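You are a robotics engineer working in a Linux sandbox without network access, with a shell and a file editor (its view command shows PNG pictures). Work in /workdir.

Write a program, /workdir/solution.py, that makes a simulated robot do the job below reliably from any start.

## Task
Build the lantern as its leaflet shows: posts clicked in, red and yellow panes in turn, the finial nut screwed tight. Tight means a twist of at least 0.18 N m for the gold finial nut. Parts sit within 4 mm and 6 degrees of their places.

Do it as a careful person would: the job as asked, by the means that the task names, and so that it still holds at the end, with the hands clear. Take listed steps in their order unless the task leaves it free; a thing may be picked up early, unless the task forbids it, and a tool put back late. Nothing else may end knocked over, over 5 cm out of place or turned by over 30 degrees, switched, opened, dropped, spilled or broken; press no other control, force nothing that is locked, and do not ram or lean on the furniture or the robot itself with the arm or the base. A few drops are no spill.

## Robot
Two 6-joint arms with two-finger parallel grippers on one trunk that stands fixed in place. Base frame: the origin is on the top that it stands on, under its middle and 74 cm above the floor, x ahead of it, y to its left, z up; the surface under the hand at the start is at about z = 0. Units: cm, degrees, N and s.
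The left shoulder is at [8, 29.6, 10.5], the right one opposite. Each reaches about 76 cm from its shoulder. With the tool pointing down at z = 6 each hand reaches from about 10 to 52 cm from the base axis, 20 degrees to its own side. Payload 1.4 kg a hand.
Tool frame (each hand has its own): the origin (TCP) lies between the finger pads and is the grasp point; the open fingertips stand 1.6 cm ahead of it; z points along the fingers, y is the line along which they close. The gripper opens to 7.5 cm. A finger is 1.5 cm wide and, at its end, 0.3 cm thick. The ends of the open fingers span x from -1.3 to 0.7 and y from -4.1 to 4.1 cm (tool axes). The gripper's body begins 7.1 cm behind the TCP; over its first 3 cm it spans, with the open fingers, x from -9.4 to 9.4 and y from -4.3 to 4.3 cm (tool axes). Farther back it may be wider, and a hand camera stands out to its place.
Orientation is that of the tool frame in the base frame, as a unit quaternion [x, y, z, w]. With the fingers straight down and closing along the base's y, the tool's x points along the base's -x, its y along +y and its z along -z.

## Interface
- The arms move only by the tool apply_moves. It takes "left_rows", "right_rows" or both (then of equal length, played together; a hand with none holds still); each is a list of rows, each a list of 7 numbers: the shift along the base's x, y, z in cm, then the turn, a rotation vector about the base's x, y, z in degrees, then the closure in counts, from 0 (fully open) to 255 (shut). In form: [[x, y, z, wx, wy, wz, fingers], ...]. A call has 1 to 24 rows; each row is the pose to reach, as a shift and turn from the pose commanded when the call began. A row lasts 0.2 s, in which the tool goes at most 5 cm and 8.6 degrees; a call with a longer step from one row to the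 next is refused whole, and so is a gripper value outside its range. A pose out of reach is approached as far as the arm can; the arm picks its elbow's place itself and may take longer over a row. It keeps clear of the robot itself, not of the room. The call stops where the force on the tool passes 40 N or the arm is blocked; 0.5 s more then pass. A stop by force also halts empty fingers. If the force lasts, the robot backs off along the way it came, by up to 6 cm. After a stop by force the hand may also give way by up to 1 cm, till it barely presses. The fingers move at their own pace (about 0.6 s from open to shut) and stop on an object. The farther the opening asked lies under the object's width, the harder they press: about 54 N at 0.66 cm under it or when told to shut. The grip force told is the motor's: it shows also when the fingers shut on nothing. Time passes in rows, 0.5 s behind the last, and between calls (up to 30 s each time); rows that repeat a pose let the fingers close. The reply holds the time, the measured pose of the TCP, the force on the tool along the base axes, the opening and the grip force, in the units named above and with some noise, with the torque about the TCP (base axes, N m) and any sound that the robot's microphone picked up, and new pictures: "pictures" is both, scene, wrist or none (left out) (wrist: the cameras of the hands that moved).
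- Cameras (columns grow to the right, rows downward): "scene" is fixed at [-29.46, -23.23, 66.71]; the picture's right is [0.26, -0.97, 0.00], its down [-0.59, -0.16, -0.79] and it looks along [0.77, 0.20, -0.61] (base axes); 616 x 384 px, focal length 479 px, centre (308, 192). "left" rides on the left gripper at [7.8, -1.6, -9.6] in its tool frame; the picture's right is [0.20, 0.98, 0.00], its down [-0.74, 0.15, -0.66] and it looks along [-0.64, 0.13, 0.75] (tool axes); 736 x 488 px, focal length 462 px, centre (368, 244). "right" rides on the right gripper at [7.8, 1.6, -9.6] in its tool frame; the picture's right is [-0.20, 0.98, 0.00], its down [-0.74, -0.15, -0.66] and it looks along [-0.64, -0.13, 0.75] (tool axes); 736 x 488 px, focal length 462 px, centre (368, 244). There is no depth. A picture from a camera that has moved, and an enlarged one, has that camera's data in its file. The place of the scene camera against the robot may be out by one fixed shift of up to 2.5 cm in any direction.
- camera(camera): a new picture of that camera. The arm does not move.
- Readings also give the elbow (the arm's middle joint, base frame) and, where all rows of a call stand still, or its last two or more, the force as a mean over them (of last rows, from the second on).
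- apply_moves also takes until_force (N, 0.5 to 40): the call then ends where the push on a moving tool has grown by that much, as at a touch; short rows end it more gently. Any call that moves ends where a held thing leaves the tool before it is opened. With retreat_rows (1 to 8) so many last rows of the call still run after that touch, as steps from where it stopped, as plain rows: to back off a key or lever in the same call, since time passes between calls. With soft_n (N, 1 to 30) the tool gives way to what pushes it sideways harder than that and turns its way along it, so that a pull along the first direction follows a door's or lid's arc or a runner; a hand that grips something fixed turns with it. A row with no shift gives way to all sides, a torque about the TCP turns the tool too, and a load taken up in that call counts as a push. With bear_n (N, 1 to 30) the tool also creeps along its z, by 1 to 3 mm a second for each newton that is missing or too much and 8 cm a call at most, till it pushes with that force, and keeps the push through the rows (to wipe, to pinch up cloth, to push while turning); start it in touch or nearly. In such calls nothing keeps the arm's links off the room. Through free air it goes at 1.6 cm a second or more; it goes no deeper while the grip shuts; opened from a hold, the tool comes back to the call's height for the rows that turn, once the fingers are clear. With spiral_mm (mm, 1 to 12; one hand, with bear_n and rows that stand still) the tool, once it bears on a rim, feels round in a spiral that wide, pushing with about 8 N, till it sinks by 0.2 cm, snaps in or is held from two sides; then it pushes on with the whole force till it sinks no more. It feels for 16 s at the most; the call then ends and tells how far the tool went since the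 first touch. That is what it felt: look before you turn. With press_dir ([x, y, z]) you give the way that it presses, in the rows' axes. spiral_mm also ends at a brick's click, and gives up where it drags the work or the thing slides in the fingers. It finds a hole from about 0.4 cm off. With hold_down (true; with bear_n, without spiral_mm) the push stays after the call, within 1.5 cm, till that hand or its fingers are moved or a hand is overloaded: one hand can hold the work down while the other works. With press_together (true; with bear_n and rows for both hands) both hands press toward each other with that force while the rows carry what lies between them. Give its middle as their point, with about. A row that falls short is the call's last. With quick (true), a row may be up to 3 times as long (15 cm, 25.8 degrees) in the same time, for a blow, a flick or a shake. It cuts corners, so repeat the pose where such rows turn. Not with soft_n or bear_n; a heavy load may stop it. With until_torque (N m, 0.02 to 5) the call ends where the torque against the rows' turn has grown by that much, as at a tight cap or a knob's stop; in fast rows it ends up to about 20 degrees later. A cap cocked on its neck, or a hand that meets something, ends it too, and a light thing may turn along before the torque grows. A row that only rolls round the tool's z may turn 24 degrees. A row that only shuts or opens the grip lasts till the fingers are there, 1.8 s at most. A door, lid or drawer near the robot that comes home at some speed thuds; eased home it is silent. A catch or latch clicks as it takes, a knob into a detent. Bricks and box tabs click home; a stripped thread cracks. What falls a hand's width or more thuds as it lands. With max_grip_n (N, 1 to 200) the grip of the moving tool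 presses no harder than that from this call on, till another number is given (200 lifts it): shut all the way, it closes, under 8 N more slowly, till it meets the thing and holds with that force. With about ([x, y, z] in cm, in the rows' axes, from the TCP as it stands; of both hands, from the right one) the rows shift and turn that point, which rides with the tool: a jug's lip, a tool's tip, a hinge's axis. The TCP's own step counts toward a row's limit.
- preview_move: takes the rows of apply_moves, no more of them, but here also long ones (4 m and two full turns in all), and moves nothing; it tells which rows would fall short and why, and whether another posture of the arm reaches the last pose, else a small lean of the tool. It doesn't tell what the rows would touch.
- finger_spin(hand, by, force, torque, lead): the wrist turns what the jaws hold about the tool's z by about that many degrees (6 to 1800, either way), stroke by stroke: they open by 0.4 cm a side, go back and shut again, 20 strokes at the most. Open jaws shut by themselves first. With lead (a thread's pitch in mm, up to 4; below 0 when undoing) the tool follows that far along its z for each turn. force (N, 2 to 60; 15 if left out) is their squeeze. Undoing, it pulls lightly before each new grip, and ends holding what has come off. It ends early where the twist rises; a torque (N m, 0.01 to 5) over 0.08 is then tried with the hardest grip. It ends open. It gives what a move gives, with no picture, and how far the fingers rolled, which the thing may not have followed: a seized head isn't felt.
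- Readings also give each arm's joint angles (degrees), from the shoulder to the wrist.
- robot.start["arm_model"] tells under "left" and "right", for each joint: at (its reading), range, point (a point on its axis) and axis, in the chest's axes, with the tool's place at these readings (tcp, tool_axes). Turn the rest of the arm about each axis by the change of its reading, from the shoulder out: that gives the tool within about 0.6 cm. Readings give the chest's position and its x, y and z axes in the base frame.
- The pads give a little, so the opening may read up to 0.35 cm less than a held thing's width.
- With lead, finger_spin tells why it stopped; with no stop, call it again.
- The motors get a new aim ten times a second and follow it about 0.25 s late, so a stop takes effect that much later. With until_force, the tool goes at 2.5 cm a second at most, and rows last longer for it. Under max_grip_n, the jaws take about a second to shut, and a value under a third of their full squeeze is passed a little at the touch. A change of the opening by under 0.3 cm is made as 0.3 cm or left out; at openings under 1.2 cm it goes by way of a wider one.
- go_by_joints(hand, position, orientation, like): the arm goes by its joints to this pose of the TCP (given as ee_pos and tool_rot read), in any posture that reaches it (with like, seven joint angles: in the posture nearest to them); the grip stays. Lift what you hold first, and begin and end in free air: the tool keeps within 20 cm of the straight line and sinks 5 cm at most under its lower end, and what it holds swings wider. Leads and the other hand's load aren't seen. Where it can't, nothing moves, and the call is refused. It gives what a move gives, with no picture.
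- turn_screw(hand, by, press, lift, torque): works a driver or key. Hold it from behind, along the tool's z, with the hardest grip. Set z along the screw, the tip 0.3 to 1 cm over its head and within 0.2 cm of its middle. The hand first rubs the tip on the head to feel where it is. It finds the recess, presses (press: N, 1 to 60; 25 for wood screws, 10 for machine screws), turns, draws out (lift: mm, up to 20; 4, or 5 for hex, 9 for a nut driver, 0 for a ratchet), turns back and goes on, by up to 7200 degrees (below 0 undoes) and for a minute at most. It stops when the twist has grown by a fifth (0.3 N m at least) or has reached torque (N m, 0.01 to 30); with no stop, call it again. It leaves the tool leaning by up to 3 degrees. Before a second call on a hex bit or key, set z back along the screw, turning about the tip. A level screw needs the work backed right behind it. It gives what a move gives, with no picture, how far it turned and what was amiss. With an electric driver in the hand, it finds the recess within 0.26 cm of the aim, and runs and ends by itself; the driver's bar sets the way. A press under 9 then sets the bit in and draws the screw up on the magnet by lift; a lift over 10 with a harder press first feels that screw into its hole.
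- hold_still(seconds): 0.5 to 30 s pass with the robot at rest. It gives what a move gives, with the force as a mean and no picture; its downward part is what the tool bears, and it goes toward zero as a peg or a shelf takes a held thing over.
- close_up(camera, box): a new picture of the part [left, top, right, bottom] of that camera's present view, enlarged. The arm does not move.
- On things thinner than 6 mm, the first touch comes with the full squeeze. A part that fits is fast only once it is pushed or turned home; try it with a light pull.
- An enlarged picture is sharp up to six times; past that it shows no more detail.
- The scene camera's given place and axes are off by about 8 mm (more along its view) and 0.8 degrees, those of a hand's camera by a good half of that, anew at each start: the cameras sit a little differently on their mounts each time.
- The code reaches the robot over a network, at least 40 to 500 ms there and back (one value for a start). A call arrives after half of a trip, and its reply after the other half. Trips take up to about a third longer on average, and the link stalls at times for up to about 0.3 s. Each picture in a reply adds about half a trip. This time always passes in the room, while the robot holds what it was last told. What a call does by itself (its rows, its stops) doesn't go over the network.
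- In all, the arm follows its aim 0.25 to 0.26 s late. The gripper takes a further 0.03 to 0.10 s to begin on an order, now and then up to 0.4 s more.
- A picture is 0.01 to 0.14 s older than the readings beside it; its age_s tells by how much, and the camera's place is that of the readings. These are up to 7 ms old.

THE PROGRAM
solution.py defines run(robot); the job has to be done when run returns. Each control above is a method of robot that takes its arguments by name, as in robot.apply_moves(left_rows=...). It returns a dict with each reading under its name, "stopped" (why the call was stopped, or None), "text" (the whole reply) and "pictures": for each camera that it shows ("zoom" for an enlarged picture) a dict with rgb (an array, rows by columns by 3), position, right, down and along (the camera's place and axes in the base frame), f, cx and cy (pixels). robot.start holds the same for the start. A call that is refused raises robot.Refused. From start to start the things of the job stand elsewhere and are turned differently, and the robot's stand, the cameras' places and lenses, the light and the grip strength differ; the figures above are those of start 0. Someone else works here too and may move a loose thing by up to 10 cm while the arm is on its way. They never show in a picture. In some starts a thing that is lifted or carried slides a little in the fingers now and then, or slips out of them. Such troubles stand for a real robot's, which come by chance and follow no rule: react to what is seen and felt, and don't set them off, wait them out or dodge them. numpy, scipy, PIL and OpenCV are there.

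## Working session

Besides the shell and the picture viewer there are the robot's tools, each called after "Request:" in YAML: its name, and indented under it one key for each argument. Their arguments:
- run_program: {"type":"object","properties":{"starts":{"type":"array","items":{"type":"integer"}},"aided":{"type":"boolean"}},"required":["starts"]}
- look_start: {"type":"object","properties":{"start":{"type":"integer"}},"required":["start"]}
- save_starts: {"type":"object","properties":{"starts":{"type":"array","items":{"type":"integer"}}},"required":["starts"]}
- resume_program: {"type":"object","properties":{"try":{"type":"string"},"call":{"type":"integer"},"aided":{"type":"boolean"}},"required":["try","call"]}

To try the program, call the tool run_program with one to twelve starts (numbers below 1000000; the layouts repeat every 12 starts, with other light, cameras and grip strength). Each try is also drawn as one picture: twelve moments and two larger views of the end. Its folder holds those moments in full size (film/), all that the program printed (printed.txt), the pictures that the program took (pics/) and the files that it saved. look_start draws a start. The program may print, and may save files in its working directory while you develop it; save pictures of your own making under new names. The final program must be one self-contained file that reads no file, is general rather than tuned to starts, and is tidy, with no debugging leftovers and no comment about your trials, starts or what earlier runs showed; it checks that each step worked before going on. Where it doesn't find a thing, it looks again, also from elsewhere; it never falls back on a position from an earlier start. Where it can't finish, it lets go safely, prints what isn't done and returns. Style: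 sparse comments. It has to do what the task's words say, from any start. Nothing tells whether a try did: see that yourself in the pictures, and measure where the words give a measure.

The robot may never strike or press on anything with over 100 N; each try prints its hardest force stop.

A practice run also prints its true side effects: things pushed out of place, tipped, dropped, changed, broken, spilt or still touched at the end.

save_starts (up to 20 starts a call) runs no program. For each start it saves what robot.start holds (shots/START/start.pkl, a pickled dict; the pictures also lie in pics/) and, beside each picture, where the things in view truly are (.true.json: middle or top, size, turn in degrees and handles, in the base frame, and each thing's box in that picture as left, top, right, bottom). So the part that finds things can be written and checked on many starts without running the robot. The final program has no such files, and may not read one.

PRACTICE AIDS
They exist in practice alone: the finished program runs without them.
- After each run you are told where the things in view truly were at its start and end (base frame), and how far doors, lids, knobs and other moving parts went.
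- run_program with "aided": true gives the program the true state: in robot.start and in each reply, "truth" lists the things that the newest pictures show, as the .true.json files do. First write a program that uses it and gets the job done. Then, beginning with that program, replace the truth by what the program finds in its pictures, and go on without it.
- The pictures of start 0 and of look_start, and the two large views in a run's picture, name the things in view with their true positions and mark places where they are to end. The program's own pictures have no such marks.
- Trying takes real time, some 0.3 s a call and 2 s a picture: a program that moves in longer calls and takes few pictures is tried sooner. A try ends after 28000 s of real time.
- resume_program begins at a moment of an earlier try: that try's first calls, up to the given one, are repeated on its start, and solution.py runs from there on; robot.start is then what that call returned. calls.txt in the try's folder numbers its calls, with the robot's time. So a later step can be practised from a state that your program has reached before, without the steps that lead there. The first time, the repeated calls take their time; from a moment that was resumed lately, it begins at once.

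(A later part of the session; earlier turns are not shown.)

```bash
cd /workdir; sed -n 1,260p src/g_job.py
```

```text
# ----------------------------------------------------------------- handling

# Points that the watching hand should see, from the mouth of each seat.
SIGHTS = {"post": [(0, 0, 0.2), (0, 0, 0.9), (0, 0, 2), (0, 0, 5)], "ring": [(0, 0, -6), (0, 0, -0.5), (0, 0, 0.5), (0, 0, 2)],
          "red": [(x, 0, z) for x in (-2.2, 2.2) for z in (0.3, 1, 4, 8)], "roof": [(0, 0, -11), (0, 0, -7), (0, 0, 3)],
          "nut": [(0, 0, -0.4), (0, 0, 0.5), (0, 0, 1.5), (0, 0, 3)]}
SIGHTS["yellow"] = SIGHTS["red"]
IN_GRIP_PUSH, THUMB_PUSH, TWIST, PITCH = 26, 40, 0.3, 0.125
ASIDE = [(0, 0), (0.18, 0), (-0.18, 0), (0, 0.15), (0, -0.15)]


def in_grip(part):
    """What is known of a part's pose in the fingers: it can slide and swing between them."""
    A = np.kron(np.eye(2), part.T[:3, :3])
    cov = np.linalg.inv(A.T @ spread([0.2, 0.04, 0.2], [0.7, 0.5, 0.7]) @ A)
    about, pinch = part.T[1, :3], inv(part.T)[:3, 3]
    sway = rad(3) * np.r_[np.cross(pinch, about), about]
    cov[5, 5] += rad(4) ** 2 * (part.kind == "roof")
    return part.T.copy(), np.linalg.inv(cov + np.outer(sway, sway))


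def trace_slide(fit, part):
    """Fits anew a part that has slid or swung far in the fingers."""
    start, tried = fit.free[part][0], []
    for T in (pose(R=ry(sway)) @ start @ pose((0, 0, slide)) for sway in (0, -9, 9, -18, 18) for slide in (0, -0.8, 0.8, 1.6)):
        part.T = T
        share, length = Fit([(view, [part]) for view, _ in fit.looks], {part: in_grip(part)}, fit.things).refine((0.5, 0.25)).support()
        tried.append((share * length / (length + 8), part.T))
    part.T = max(tried, key=lambda trial: trial[0])[1]
    fit.free[part] = in_grip(part)
    fit.refine((0.5, 0.25, 0.15))


class Job:
    def __init__(self, robot):
        self.robot, self.room = robot, Room(robot)
        self.survey, self.base, self.steps, self.plan = Survey(self.room), None, [], None

    def fix(self, arms, anchor, cm, loose=None, glance=False):
        """Looks with these hands and refines their poses, the anchor's and those of the parts on it or in a hand."""
        family = self.room.family(anchor)
        held = [arm.held for arm in arms if arm.held]
        free = {arm.hand: (arm.hand.T.copy(), spread(0.4 * cm, 0.6 * cm)) for arm in arms}
        free.update({part: in_grip(part) for part in held})
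        free.update({part: (part.rest, spread(0.3, 4) if part is loose else spread(0.1, 1)) for part in family if part.parent})
        free[anchor] = resting(anchor, 0.4 * cm, 12 * cm) if anchor.kind in ("nut", "post") else resting(anchor, 0.15, 0.6)
        around = np.concatenate([extent([t]) + d for t in family + held for d in (-1.5, 1.5)])
        fit = Fit([(arm.look(around), family + held) for arm in arms], free, self.room.in_sight())
        before = {node: node.T for node in free}
        keep(self, fit)  #D
        coarse = Fit([(view, family) for view, _ in fit.looks], free, fit.things)
        fit.best_of(lambda: fit.refine([c for c in (1.2, 0.8, 0.5) if c <= cm] + [0.25, 0.15]),
                    lambda: coarse.rough(1.5 * cm) and fit.refine())
        for part in held:
            if fit.support([part])[0] < 0.6 and not glance:
                report(self, fit, "before slid")  #D
                trace_slide(fit, part)
        report(self, fit, ("glance " if glance else "fix ") + anchor.kind)  #D
        share, length = fit.support(family)
        wrong = any(s < 0.45 and n > 25 for s, n in (fit.support(family, view) for view, _ in fit.looks))
        if glance or wrong or share < 0.55 or length < 15:
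            for node, T in before.items():
                node.T = T
            if wrong or not glance:
                raise Trouble(f"the {anchor.kind} is not seen where it was")
        for arm in arms:
            arm.trust()
        return fit

    def glance(self, arm, anchor):
        """A check on the way that the anchor is still there."""
        return lambda: arm.sees(arm.hand.T, extent([anchor])).any() and self.fix([arm], anchor, 1.2, glance=True)

    def vantage(self, arm, work, q, points):
        """Rates postures q of the other arm for watching the points while this arm goes through the postures work."""
        other = self.room.other(arm)
        T, gap = other.true(q)[0], other.clearance(q, 7.5, beside=[*work, arm.q])
        eye = (T @ other.camera.T)[:, :3, 3]
        shut, wide = other.sees(T, points), other.sees(T, points, True)
        shown = np.where((wide.sum(1) > shut.sum(1))[:, None], wide, shut)
        sight = points + unit(eye[:, None] - points)[:, None] * np.arange(1, 22, 0.4)[:, None, None]
        B, r = arm.balls(work[-1:], cargo=False)
        coarse = sight[:, ::2]
        shown &= (cdist(coarse.reshape(-1, 3), B[0]) > r + 0.2).all(1).reshape(coarse.shape[:3]).all(1)
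        for thing in self.room.things:
            if arm.hand not in thing.chain() and norm(thing.place - points[0]) < 30:
                shown &= (gap_to(thing, sight) > 0.1).all(1) | (gap_to(thing, points) < 0)
        way, across = unit(points.mean(0) - eye), arm.true(work[-1])[0][:3, 1]
        score = (8 * shown.mean(1) + 4 * np.minimum(np.abs(way @ across), 0.8) - norm(points.mean(0) - eye, axis=1) / 20
                 - 2 * np.abs(way[:, 2] + 0.55) + np.minimum(gap, 3.5) / 2 + np.minimum(other.lowest(q), 16) / 5
                 - 2 * np.maximum(np.abs(q[:, 0]) - 1, 0))
        return score - (gap < 2) * (14 - 3 * gap), gap > 1.8

    def watch(self, arm, anchor, points, poses):
        """Sets the other hand where its camera sees the points while this one works at the poses, if there is a way."""
        other, work = self.room.other(arm), arm.solve(np.array(poses))[0]
        q = other.lookouts(points.mean(0))
        q = np.r_[other.q[None], q[np.argsort(-other.clearance(q, 7.5, beside=work[-1:]))[:200]]]
        score, safe = self.vantage(arm, work, q, points)
        for scatter in (0.2, 0.15, 0.1):
            more = np.repeat(q[np.argsort(-score)[:15]], 10, 0) + other.random.normal(0, scatter, (150, 6))
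            more = np.clip(more, *EASY)
            q, score, safe = (np.concatenate(x) for x in zip((q, score, safe), (more, *self.vantage(arm, work, more, points))))
        order = np.argsort(-score)
        T = other.true(q[order[safe[order]]])[0]
        print("  watch", len(T), score.max().round(1), (T[:1] @ other.camera.T)[:, :3, 3].round(), deg(q[order[0]]).round())  #D
        there = other.travel_to_one(T, self.glance(other, anchor))
        if there and other.sees(other.hand.T, points, True).sum() > other.sees(other.hand.T, points).sum():
            other.jaws(7.5)
        return there

    def spares(self, planner, many=False):
        kind = planner.part.kind
        if kind in ("ring", "roof", "nut"):
            return planner.table_seats(many)
        return [s for s in self.room.seats if s.holder is not self.base and not s.part and (s.kind == "post") == (kind == "post")]

    def choose(self, seat):
        """The part to take for this seat, and the plan for its next move."""
        built = [s.part for s in self.steps]
        parts = [part for part in self.room.of(seat.kind) if part not in built]
        planners = [Planner(self.room, part) for part in [part for part in parts if part.parent is self.base] or parts]
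        plans = [planner.direct(seat) for planner in planners]
        for many in (False, True):
            for k, planner in enumerate(planners if max((plan.score for plan in plans), default=0) < 2 else []):
                plan = planner.detour(seat, self.spares(planner, many))
                if plan and plan.score - 3 > plans[k].score:
                    plans[k] = plan._replace(score=plan.score - 3)
        if max((plan.score for plan in plans), default=-np.inf) == -np.inf:
            raise Trouble(f"no way to grasp the {seat.kind} and bring it in")
        k = np.argmax([plan.score for plan in plans])
        return planners[k].part, plans[k]

    def onward(self, arm, seats):
        """A new plan for the part that is already in the hand: into one of these seats, or else a spare one."""
        planner = Planner(self.room, arm.held)
        for seats in (seats, self.spares(planner), self.spares(planner, True)):
            plans = [planner.as_held(arm, self.plan.hold, s) for s in seats if not s.part]
            if plans and max(plan.score for plan in plans) > -np.inf:
                return max(plans, key=lambda plan: plan.score)
        raise Trouble(f"no place to bring the {arm.held.kind} to")

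    def approach(self, part, plan):
        """Brings the open hand before the part; gives the tool's pose for the grasp, in the part's frame."""
        arm, anchor, grasp = plan.arm, part.chain()[-1], inv(part.world()) @ plan.pick
        self.park(self.room.other(arm))
        arm.jaws(plan.hold.opening)
        arm.travel(backed(plan.pick, 5), self.glance(arm, anchor))
        self.fix([arm], anchor, 1.2)
        if arm.solve(np.array([backed(part.world() @ grasp, cm) for cm in (0, 1.5)]))[1].min() < 1:
            raise Trouble(f"the {part.kind} lies otherwise than planned")
        return grasp

    def grasp(self, part, plan):
        arm, hold, grasp = plan.arm, plan.hold, self.approach(part, plan)
        try:
            if not arm.slide(backed(part.world() @ grasp, 1.5)):
                raise Trouble(f"the hand was stopped near the {part.kind}")
            arm.settle(backed(part.world() @ grasp, 1.5), 0.15, 1)
            seen = self.fix([arm], part.chain()[-1], 0.5).support([part])[0]
            arm.settle(part.world() @ grasp, 0.1, 3)
            arm.jaws(0, max_grip_n=hold.grip)
            show(arm, "closed")  #D
            if not max(hold.width - 0.5, 0.15) < arm.width < hold.width + 0.4:
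                if seen < 0.4:
                    self.room.lose(part)
                raise Trouble(f"the fingers did not get the {part.kind}")
        except Trouble:
            self.withdraw(plan)
            raise

    def take(self, part, plan):
        arm = plan.arm
        self.grasp(part, plan)
        self.room.unseat(part)
        part.attach(arm.hand)
        part.T[1, 3] -= apply(part.T, (0, 0, plan.hold.height))[1]
        arm.held, arm.span = part, arm.width
        arm.nudge((0, 0, 3), 0.7)

    def withdraw(self, plan):
        plan.arm.jaws(plan.hold.opening)
        plan.arm.slide(backed(plan.arm.hand.T, 5))

    def aim(self, part, plan):
        """A function that gives the tool's pose with the part at a shift from its seat."""
        seat = plan.seat
        now = inv(seat.node.world()) @ plan.place @ part.T
        wanted = min(seat.poses, key=lambda T: apart(T, now)[1])
        if seat.holder and TURNS[part.kind] > 6:
            wanted = wanted @ pose(R=rz(heading((inv(wanted) @ now)[:3, 0])))
        return lambda d=(0, 0, 0): shifted(seat.node.world() @ wanted @ inv(part.T), d)

    def sight(self, arm, holder, cm):
        """Both hands look at the held part and at where it is to go."""
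        fit = self.fix([arm, self.room.other(arm)], holder, cm)
        if fit.support([arm.held])[0] < 0.4:
            raise Trouble(f"the {arm.held.kind} is not seen well in the fingers")

    def hover(self, plan, goal, aside=(0, 0)):
        """Brings the part just over the mouth of its seat, or a little aside of it; gives the goal so shifted."""
        arm, over = plan.arm, plan.seat.shifts()[-1]
        for _ in range(4):
            arm.settle(goal(over), 0.1, 2)
            before = arm.hand.place - goal(over)[:3, 3]
            self.sight(arm, plan.seat.holder, 0.5)
            print("  miss", np.round(apart(arm.hand.T, goal(over)), 2), true_of(self, arm.held), true_of(self, plan.seat.holder))  #D
            if norm(arm.hand.place - goal(over)[:3, 3] - before) < 0.25 and apart(arm.hand.T, goal(over))[1] < 2:
                break
        aside = rz(heading(arm.hand.place - self.room.other(arm).camera.place))[:, :2] @ aside
        arm.settle(goal(over + aside), 0.06, 3)
        return lambda d=(0, 0, 0): goal(aside + d)

    def lower(self, arm, goal, z, step=0.4, **options):
        """Lowers the part to z over its seat; tells whether it followed."""
        lag, force = arm.lag(), arm.force[2]
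        ran = arm.nudge(goal((0, 0, z))[:3, 3] - arm.hand.place, step, **options)
        show(arm, f"lower {z:.1f} at {(arm.hand.T - goal())[:3, 3].round(2)}")  #D
        return ran and (arm.lag() - lag < 0.3 or arm.force[2] - force < 4)

    def seek(self, arm, goal):
        """Feels round for the rod with a part that hangs on it; tells whether the part came down."""
        for _ in range(2):
            arm.play([arm.command] * 2, bear_n=10, spiral_mm=5, press_dir=[0, 0, -1])
            show(arm, f"seek at {(arm.hand.T - goal())[:3, 3].round(2)}")  #D
            arm.command = arm.reading.copy()
            if (arm.hand.T - goal())[2, 3] < 0.5:
                return True
        return False

    def enter(self, plan, goal):
        """Lowers the part into its seat. After a miss it aims aside, first along the watching camera's sight."""
        arm, seat = plan.arm, plan.seat
        arm.clicked = False
        for aside in ASIDE:
            aimed = self.hover(plan, goal, aside)
            if self.lower(arm, aimed, max(seat.mouth - 0.8, 0), 0.3):
                self.lower(arm, aimed, -0.05, 0.5, until_force=18)
            if (arm.hand.T - goal())[2, 3] < 0.5 or seat.kind == "roof" and self.seek(arm, goal):
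                return aimed()
            arm.slide(goal(seat.shifts()[-1]), 0.5)
        raise Trouble(f"the {seat.kind} does not go in")

    def press(self, arm, T, most):
        """Presses straight down over the pose T till a click is heard, and eases off."""
        for _ in range(16):
            if arm.clicked or arm.force[2] > most or arm.hand.place[2] < T[2, 3] - 0.5:
                break
            arm.settle(pose((*T[:2, 3], arm.hand.place[2] - 0.3), T[:3, :3]), 0, 1)
            show(arm, f"press at {(arm.hand.T - T)[:3, 3].round(2)} {apart(arm.hand.T, T)[1]:.1f}")  #D
            if arm.reply["stopped"]:
                break
        arm.slide(arm.hand.T, 0.5)

    def thumb(self, arm, post):
        """Presses a post home with the shut fingertips."""
        back = arm.hand.T
        tip = apply(pose(R=back[:3, :3]), [(-0.4, 0, 1.4), (0.65, 0, 1.4)])
```

```bash
cd /workdir; sed -n 260,500p src/g_job.py
```

```text
        tip = apply(pose(R=back[:3, :3]), [(-0.4, 0, 1.4), (0.65, 0, 1.4)])
        goal = lambda z: pose(apply(post.world(), (0, 0, 9 + z)) - tip[np.argmin(tip[:, 2])], back[:3, :3])
        arm.jaws(0, max_grip_n=200)
        arm.slide(goal(1.2))
        arm.settle(goal(0.6), 0.08)
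        arm.clicked = False
        self.press(arm, goal(0), THUMB_PUSH)
        arm.slide(goal(1.2), 0.5)
        arm.slide(back)

    def let_go(self, plan, T, loose=False):
        """Notes that the part is now in its seat, at T."""
        part, plan.arm.held = plan.arm.held, None
        part.parent, part.T, plan.seat.part, plan.seat.loose = None, T, part, loose
        part.attach(plan.seat.holder)
        part.rest = part.T.copy()

    def confirm(self, plan):
        """Sees that the part sits in its seat."""
        seat, part = plan.seat, plan.seat.part
        fit = self.fix([plan.arm, self.room.other(plan.arm)], seat.holder, 0.8, loose=part)
        middle = (0, 0, BULK[part.kind][-1][3] / 2)
        cm, degrees = norm(apply(part.T, middle) - apply(part.rest, middle)), angle(part.axis, UP)
        if part.kind == "roof":
            degrees = 2 * apart(part.T, part.rest)[1]
        print("  confirm", part.kind, np.round(fit.support([part]), 2), round(cm, 2), round(degrees, 1), true_of(self, part))  #D
        if fit.support([part])[0] < 0.45 or cm > 0.6 or degrees > 8:
            if fit.support([part])[0] < 0.6:
                self.room.lose(part)
            seat.part, part.rest = None, part.T.copy()
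            raise Trouble(f"the {part.kind} does not sit right")

    def set_down(self, part, plan):
        arm, seat, goal = plan.arm, plan.seat, self.aim(part, plan)
        self.park(self.room.other(arm))
        arm.travel(goal(seat.shifts()[0]))
        arm.slide(goal(seat.shifts()[-1]))
        self.lower(arm, goal, -0.15, 0.3)
        self.let_go(plan, goal() @ part.T if seat.settled is None else seat.node.world() @ seat.settled)
        self.withdraw(plan)

    def put(self, part, plan):
        arm, seat, goal = plan.arm, plan.seat, self.aim(part, plan)
        if not seat.holder:
            return self.set_down(part, plan)
        points = apply(seat.node.world(), np.array(SIGHTS[part.kind]) + (0, 0, seat.mouth))
        poses = [backed(goal(), 5), *(move @ goal() for move in seat.moves()), goal((0, 0, seat.mouth))]
        self.park(self.room.other(arm))
        arm.travel(goal(seat.shifts()[0]), self.glance(arm, seat.holder))
        if not self.watch(arm, seat.holder, points, poses):
            arm.park()
            self.watch(arm, seat.holder, points, poses)
            arm.travel(goal(seat.shifts()[0]))
        self.sight(arm, seat.holder, 1.2)
        clicks = part.kind == "post" and seat.holder is self.base
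        try:
            for d in seat.shifts()[:-1]:
                arm.settle(goal(d), 0.2, 2)
            if part.kind == "nut":
                return self.thread(plan, goal)
            home = self.enter(plan, goal)
            if clicks:
                self.press(arm, home, IN_GRIP_PUSH)
        except Trouble:
            if arm.held:
                for d in seat.shifts()[::-1]:
                    arm.slide(goal(d), 0.8)
            raise
        self.let_go(plan, goal() @ part.T, clicks and not arm.clicked)
        self.withdraw(plan)
        self.confirm(plan)

    def touch(self, arm, goal):
        """Lowers the nut till it bears on the rod; gives the tool's pose there."""
        lag, height = arm.lag(), lambda: (arm.hand.T - goal())[2, 3]
        for _ in range(14):
            arm.settle(goal((0, 0, height() - 0.15)), 0, 1)
            show(arm, f"touch {(arm.hand.T - goal())[:3, 3].round(2)}")  #D
            if arm.lag() - lag > 0.3 or height() < -0.2:
                break
        return goal((0, 0, height()))

    def stroke_ends(self, arm, T, centre):
        """How far the hand can turn from the pose T about the rod, clockwise and back."""
        q, room = arm.solve(orbit(T, centre, np.arange(-130, 131, 5)))
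        ok = (room > 5) & (np.abs(q[:, 4]) < 1.2) & (arm.clearance(q, 4.6, False, self.room.family(self.base)) > 0.5)
        on, back = (5 * np.argmin(np.r_[side, False]) for side in (ok[25::-1], ok[27:]))
        on = min(on, max(65, 130 - back))
        return -on, min(back, 130 - on)

    def thread(self, plan, goal):
        """Starts the nut on the rod, and tries with a light pull whether it has caught."""
        arm, nut = plan.arm, plan.arm.held
        for aside in ASIDE:
            aimed = self.hover(plan, goal, aside)
            arm.nudge((0, 0, 0.4))
            free, T = arm.lag(), self.touch(arm, aimed)
            centre = (T @ nut.T)[:3, 3]
            end, start = self.stroke_ends(arm, T, centre)
            end = max(end, -FIRST_TURN)
            arm.swing(shifted(T, -0.2 * UP), centre, end, until_torque=TWIST)
            show(arm, f"first turn {end} {start} free {free:.2f}")  #D
            arm.slide(shifted(orbit(T, centre, end), 0.5 * UP))
            show(arm, "pull")  #D
            peek(self, "pulled")  #D
            caught = arm.lag() < free - 0.17
            arm.slide(orbit(T, centre, end))
            if caught:
                self.let_go(plan, orbit(T, centre, end) @ nut.T, True)
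                return self.screw(plan, T)
            arm.swing(T, centre, min(start, 30))
            arm.slide(shifted(arm.hand.T, 0.8 * UP))
            arm.swing(shifted(T, 0.8 * UP), centre, 0)
        raise Trouble("the nut does not catch on the thread")

    def screw(self, plan, T):
        """Screws the nut down in strokes from the tool pose T, till the twist has twice stopped the hand."""
        arm, seat, nut = plan.arm, plan.seat, plan.seat.part
        centre, top, turned, stops = nut.place, nut.T[2, 3], 0, 0
        other, level = self.room.other(arm), T
        arm.jaws(plan.hold.opening)
        try:
            other.travel_to_one(other.parking()[None])
            end, start = self.stroke_ends(arm, T, centre)
            print("  strokes", end, start, centre)  #D
            while stops < 2:
                if turned > 10 * 360 or start - end < 40:
                    raise Trouble("the nut does not come tight")
                nut.T[2, 3] = nut.rest[2, 3] = max(top - turned / 360 * PITCH, NUT_SEAT)
                level = shifted(T, (max(nut.T[2, 3], min(top, NUT_SEAT + 0.35)) - top) * UP)
                arm.swing(level, centre, start)
                arm.settle(orbit(level, centre, start), 0.1, 1)
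                arm.jaws(0, max_grip_n=plan.hold.grip)
                if not 2.1 < arm.width < 3.1:
                    raise Trouble("the nut is not between the fingers")
                arm.swing(shifted(level, -0.1 * UP), centre, end, until_torque=TWIST)
                stroke = max(start - arm.turned(T), 1)
                show(arm, f"turn {stroke:.0f} {turned:.0f}")  #D
                turned += stroke
                stops = stops + 1 if "torque grew" in arm.reply["text"] and (not stops or stroke < 30) else 0
                nut_hook(self, stops, T, centre, turned)  #D
                arm.jaws(plan.hold.opening)
        finally:
            arm.jaws(plan.hold.opening)
            arm.swing(level, centre, 0)
            self.withdraw(plan)
        nut.T[2, 3] = nut.rest[2, 3] = NUT_SEAT
        seat.loose = False
        self.confirm(plan)

    def secure(self, seat):
        """Comes back to a post that has not clicked, or to a nut that is not tight."""
        part = seat.part
        self.plan = plan = Planner(self.room, part).in_place(seat)
        if plan.score == -np.inf:
            raise Trouble(f"no way to get at the {part.kind}")
        if part.kind == "nut":
            self.grasp(part, plan)
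            return self.screw(plan, plan.arm.hand.T)
        self.approach(part, plan)
        for _ in range(2):
            self.thumb(plan.arm, part)
            seat.loose = not plan.arm.clicked
            self.confirm(plan)
            if not seat.loose:
                return
        print("A post was pressed hard, but no click was heard.")
        seat.loose = False

    def park(self, *arms):
        """Parks these arms; if one finds no way, the other arm makes room first."""
        for arm in arms:
            try:
                arm.park()
            except Trouble:
                self.room.other(arm).park()
                arm.park()

    def open_seats(self):
        return [seat for seat in self.steps if not seat.part or seat.loose]

    def advance(self, seat):
        """One move toward filling this seat."""
        part = self.plan and self.plan.arm.held
        if part:
            self.plan = self.onward(self.plan.arm, [seat] if self.plan.hold.final and part.kind == seat.kind else [])
        elif seat.part:
            return self.secure(seat)
        else:
            part, self.plan = self.choose(seat)
            tell_plan(self, seat)  #D
            self.take(part, self.plan)
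        self.put(part, self.plan)

    def build(self):
        """Goes through the leaflet. After a setback, and at the end, it looks everything over."""
        self.base = self.base or self.survey.begin()
        self.steps = self.steps or lantern_seats(self.base)
        self.room.seats += [s for s in self.steps if s not in self.room.seats]
        moves, unsure = Counter(), False
        while unsure or self.open_seats():
            seat = (self.open_seats() or self.steps)[0]
            moves[seat] += 1
            if moves[seat] > 12:
                raise Trouble(f"too many setbacks with the {seat.kind}")
            try:
                if unsure:
                    self.park(*self.room.arms)
                    self.survey.review()
                    unsure = False
                else:
                    checkpoint(self)  #D
                    self.advance(seat)
                    unsure = not self.open_seats()
            except (Trouble, ValueError, self.robot.Refused) as trouble:
                traceback.print_exc() if not isinstance(trouble, Trouble) else 0  #D
                print("Setback:", trouble)
                unsure = True

    def leave(self):
        """Sets down what a hand still holds, and takes the hands clear."""
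        for _ in range(3):
            try:
                if self.plan and self.plan.arm.held:
                    self.plan = self.onward(self.plan.arm, [])
                    self.put(self.plan.arm.held, self.plan)
                return self.park(*self.room.arms)
            except (Trouble, ValueError, self.robot.Refused) as trouble:
                print("Setback:", trouble)
```

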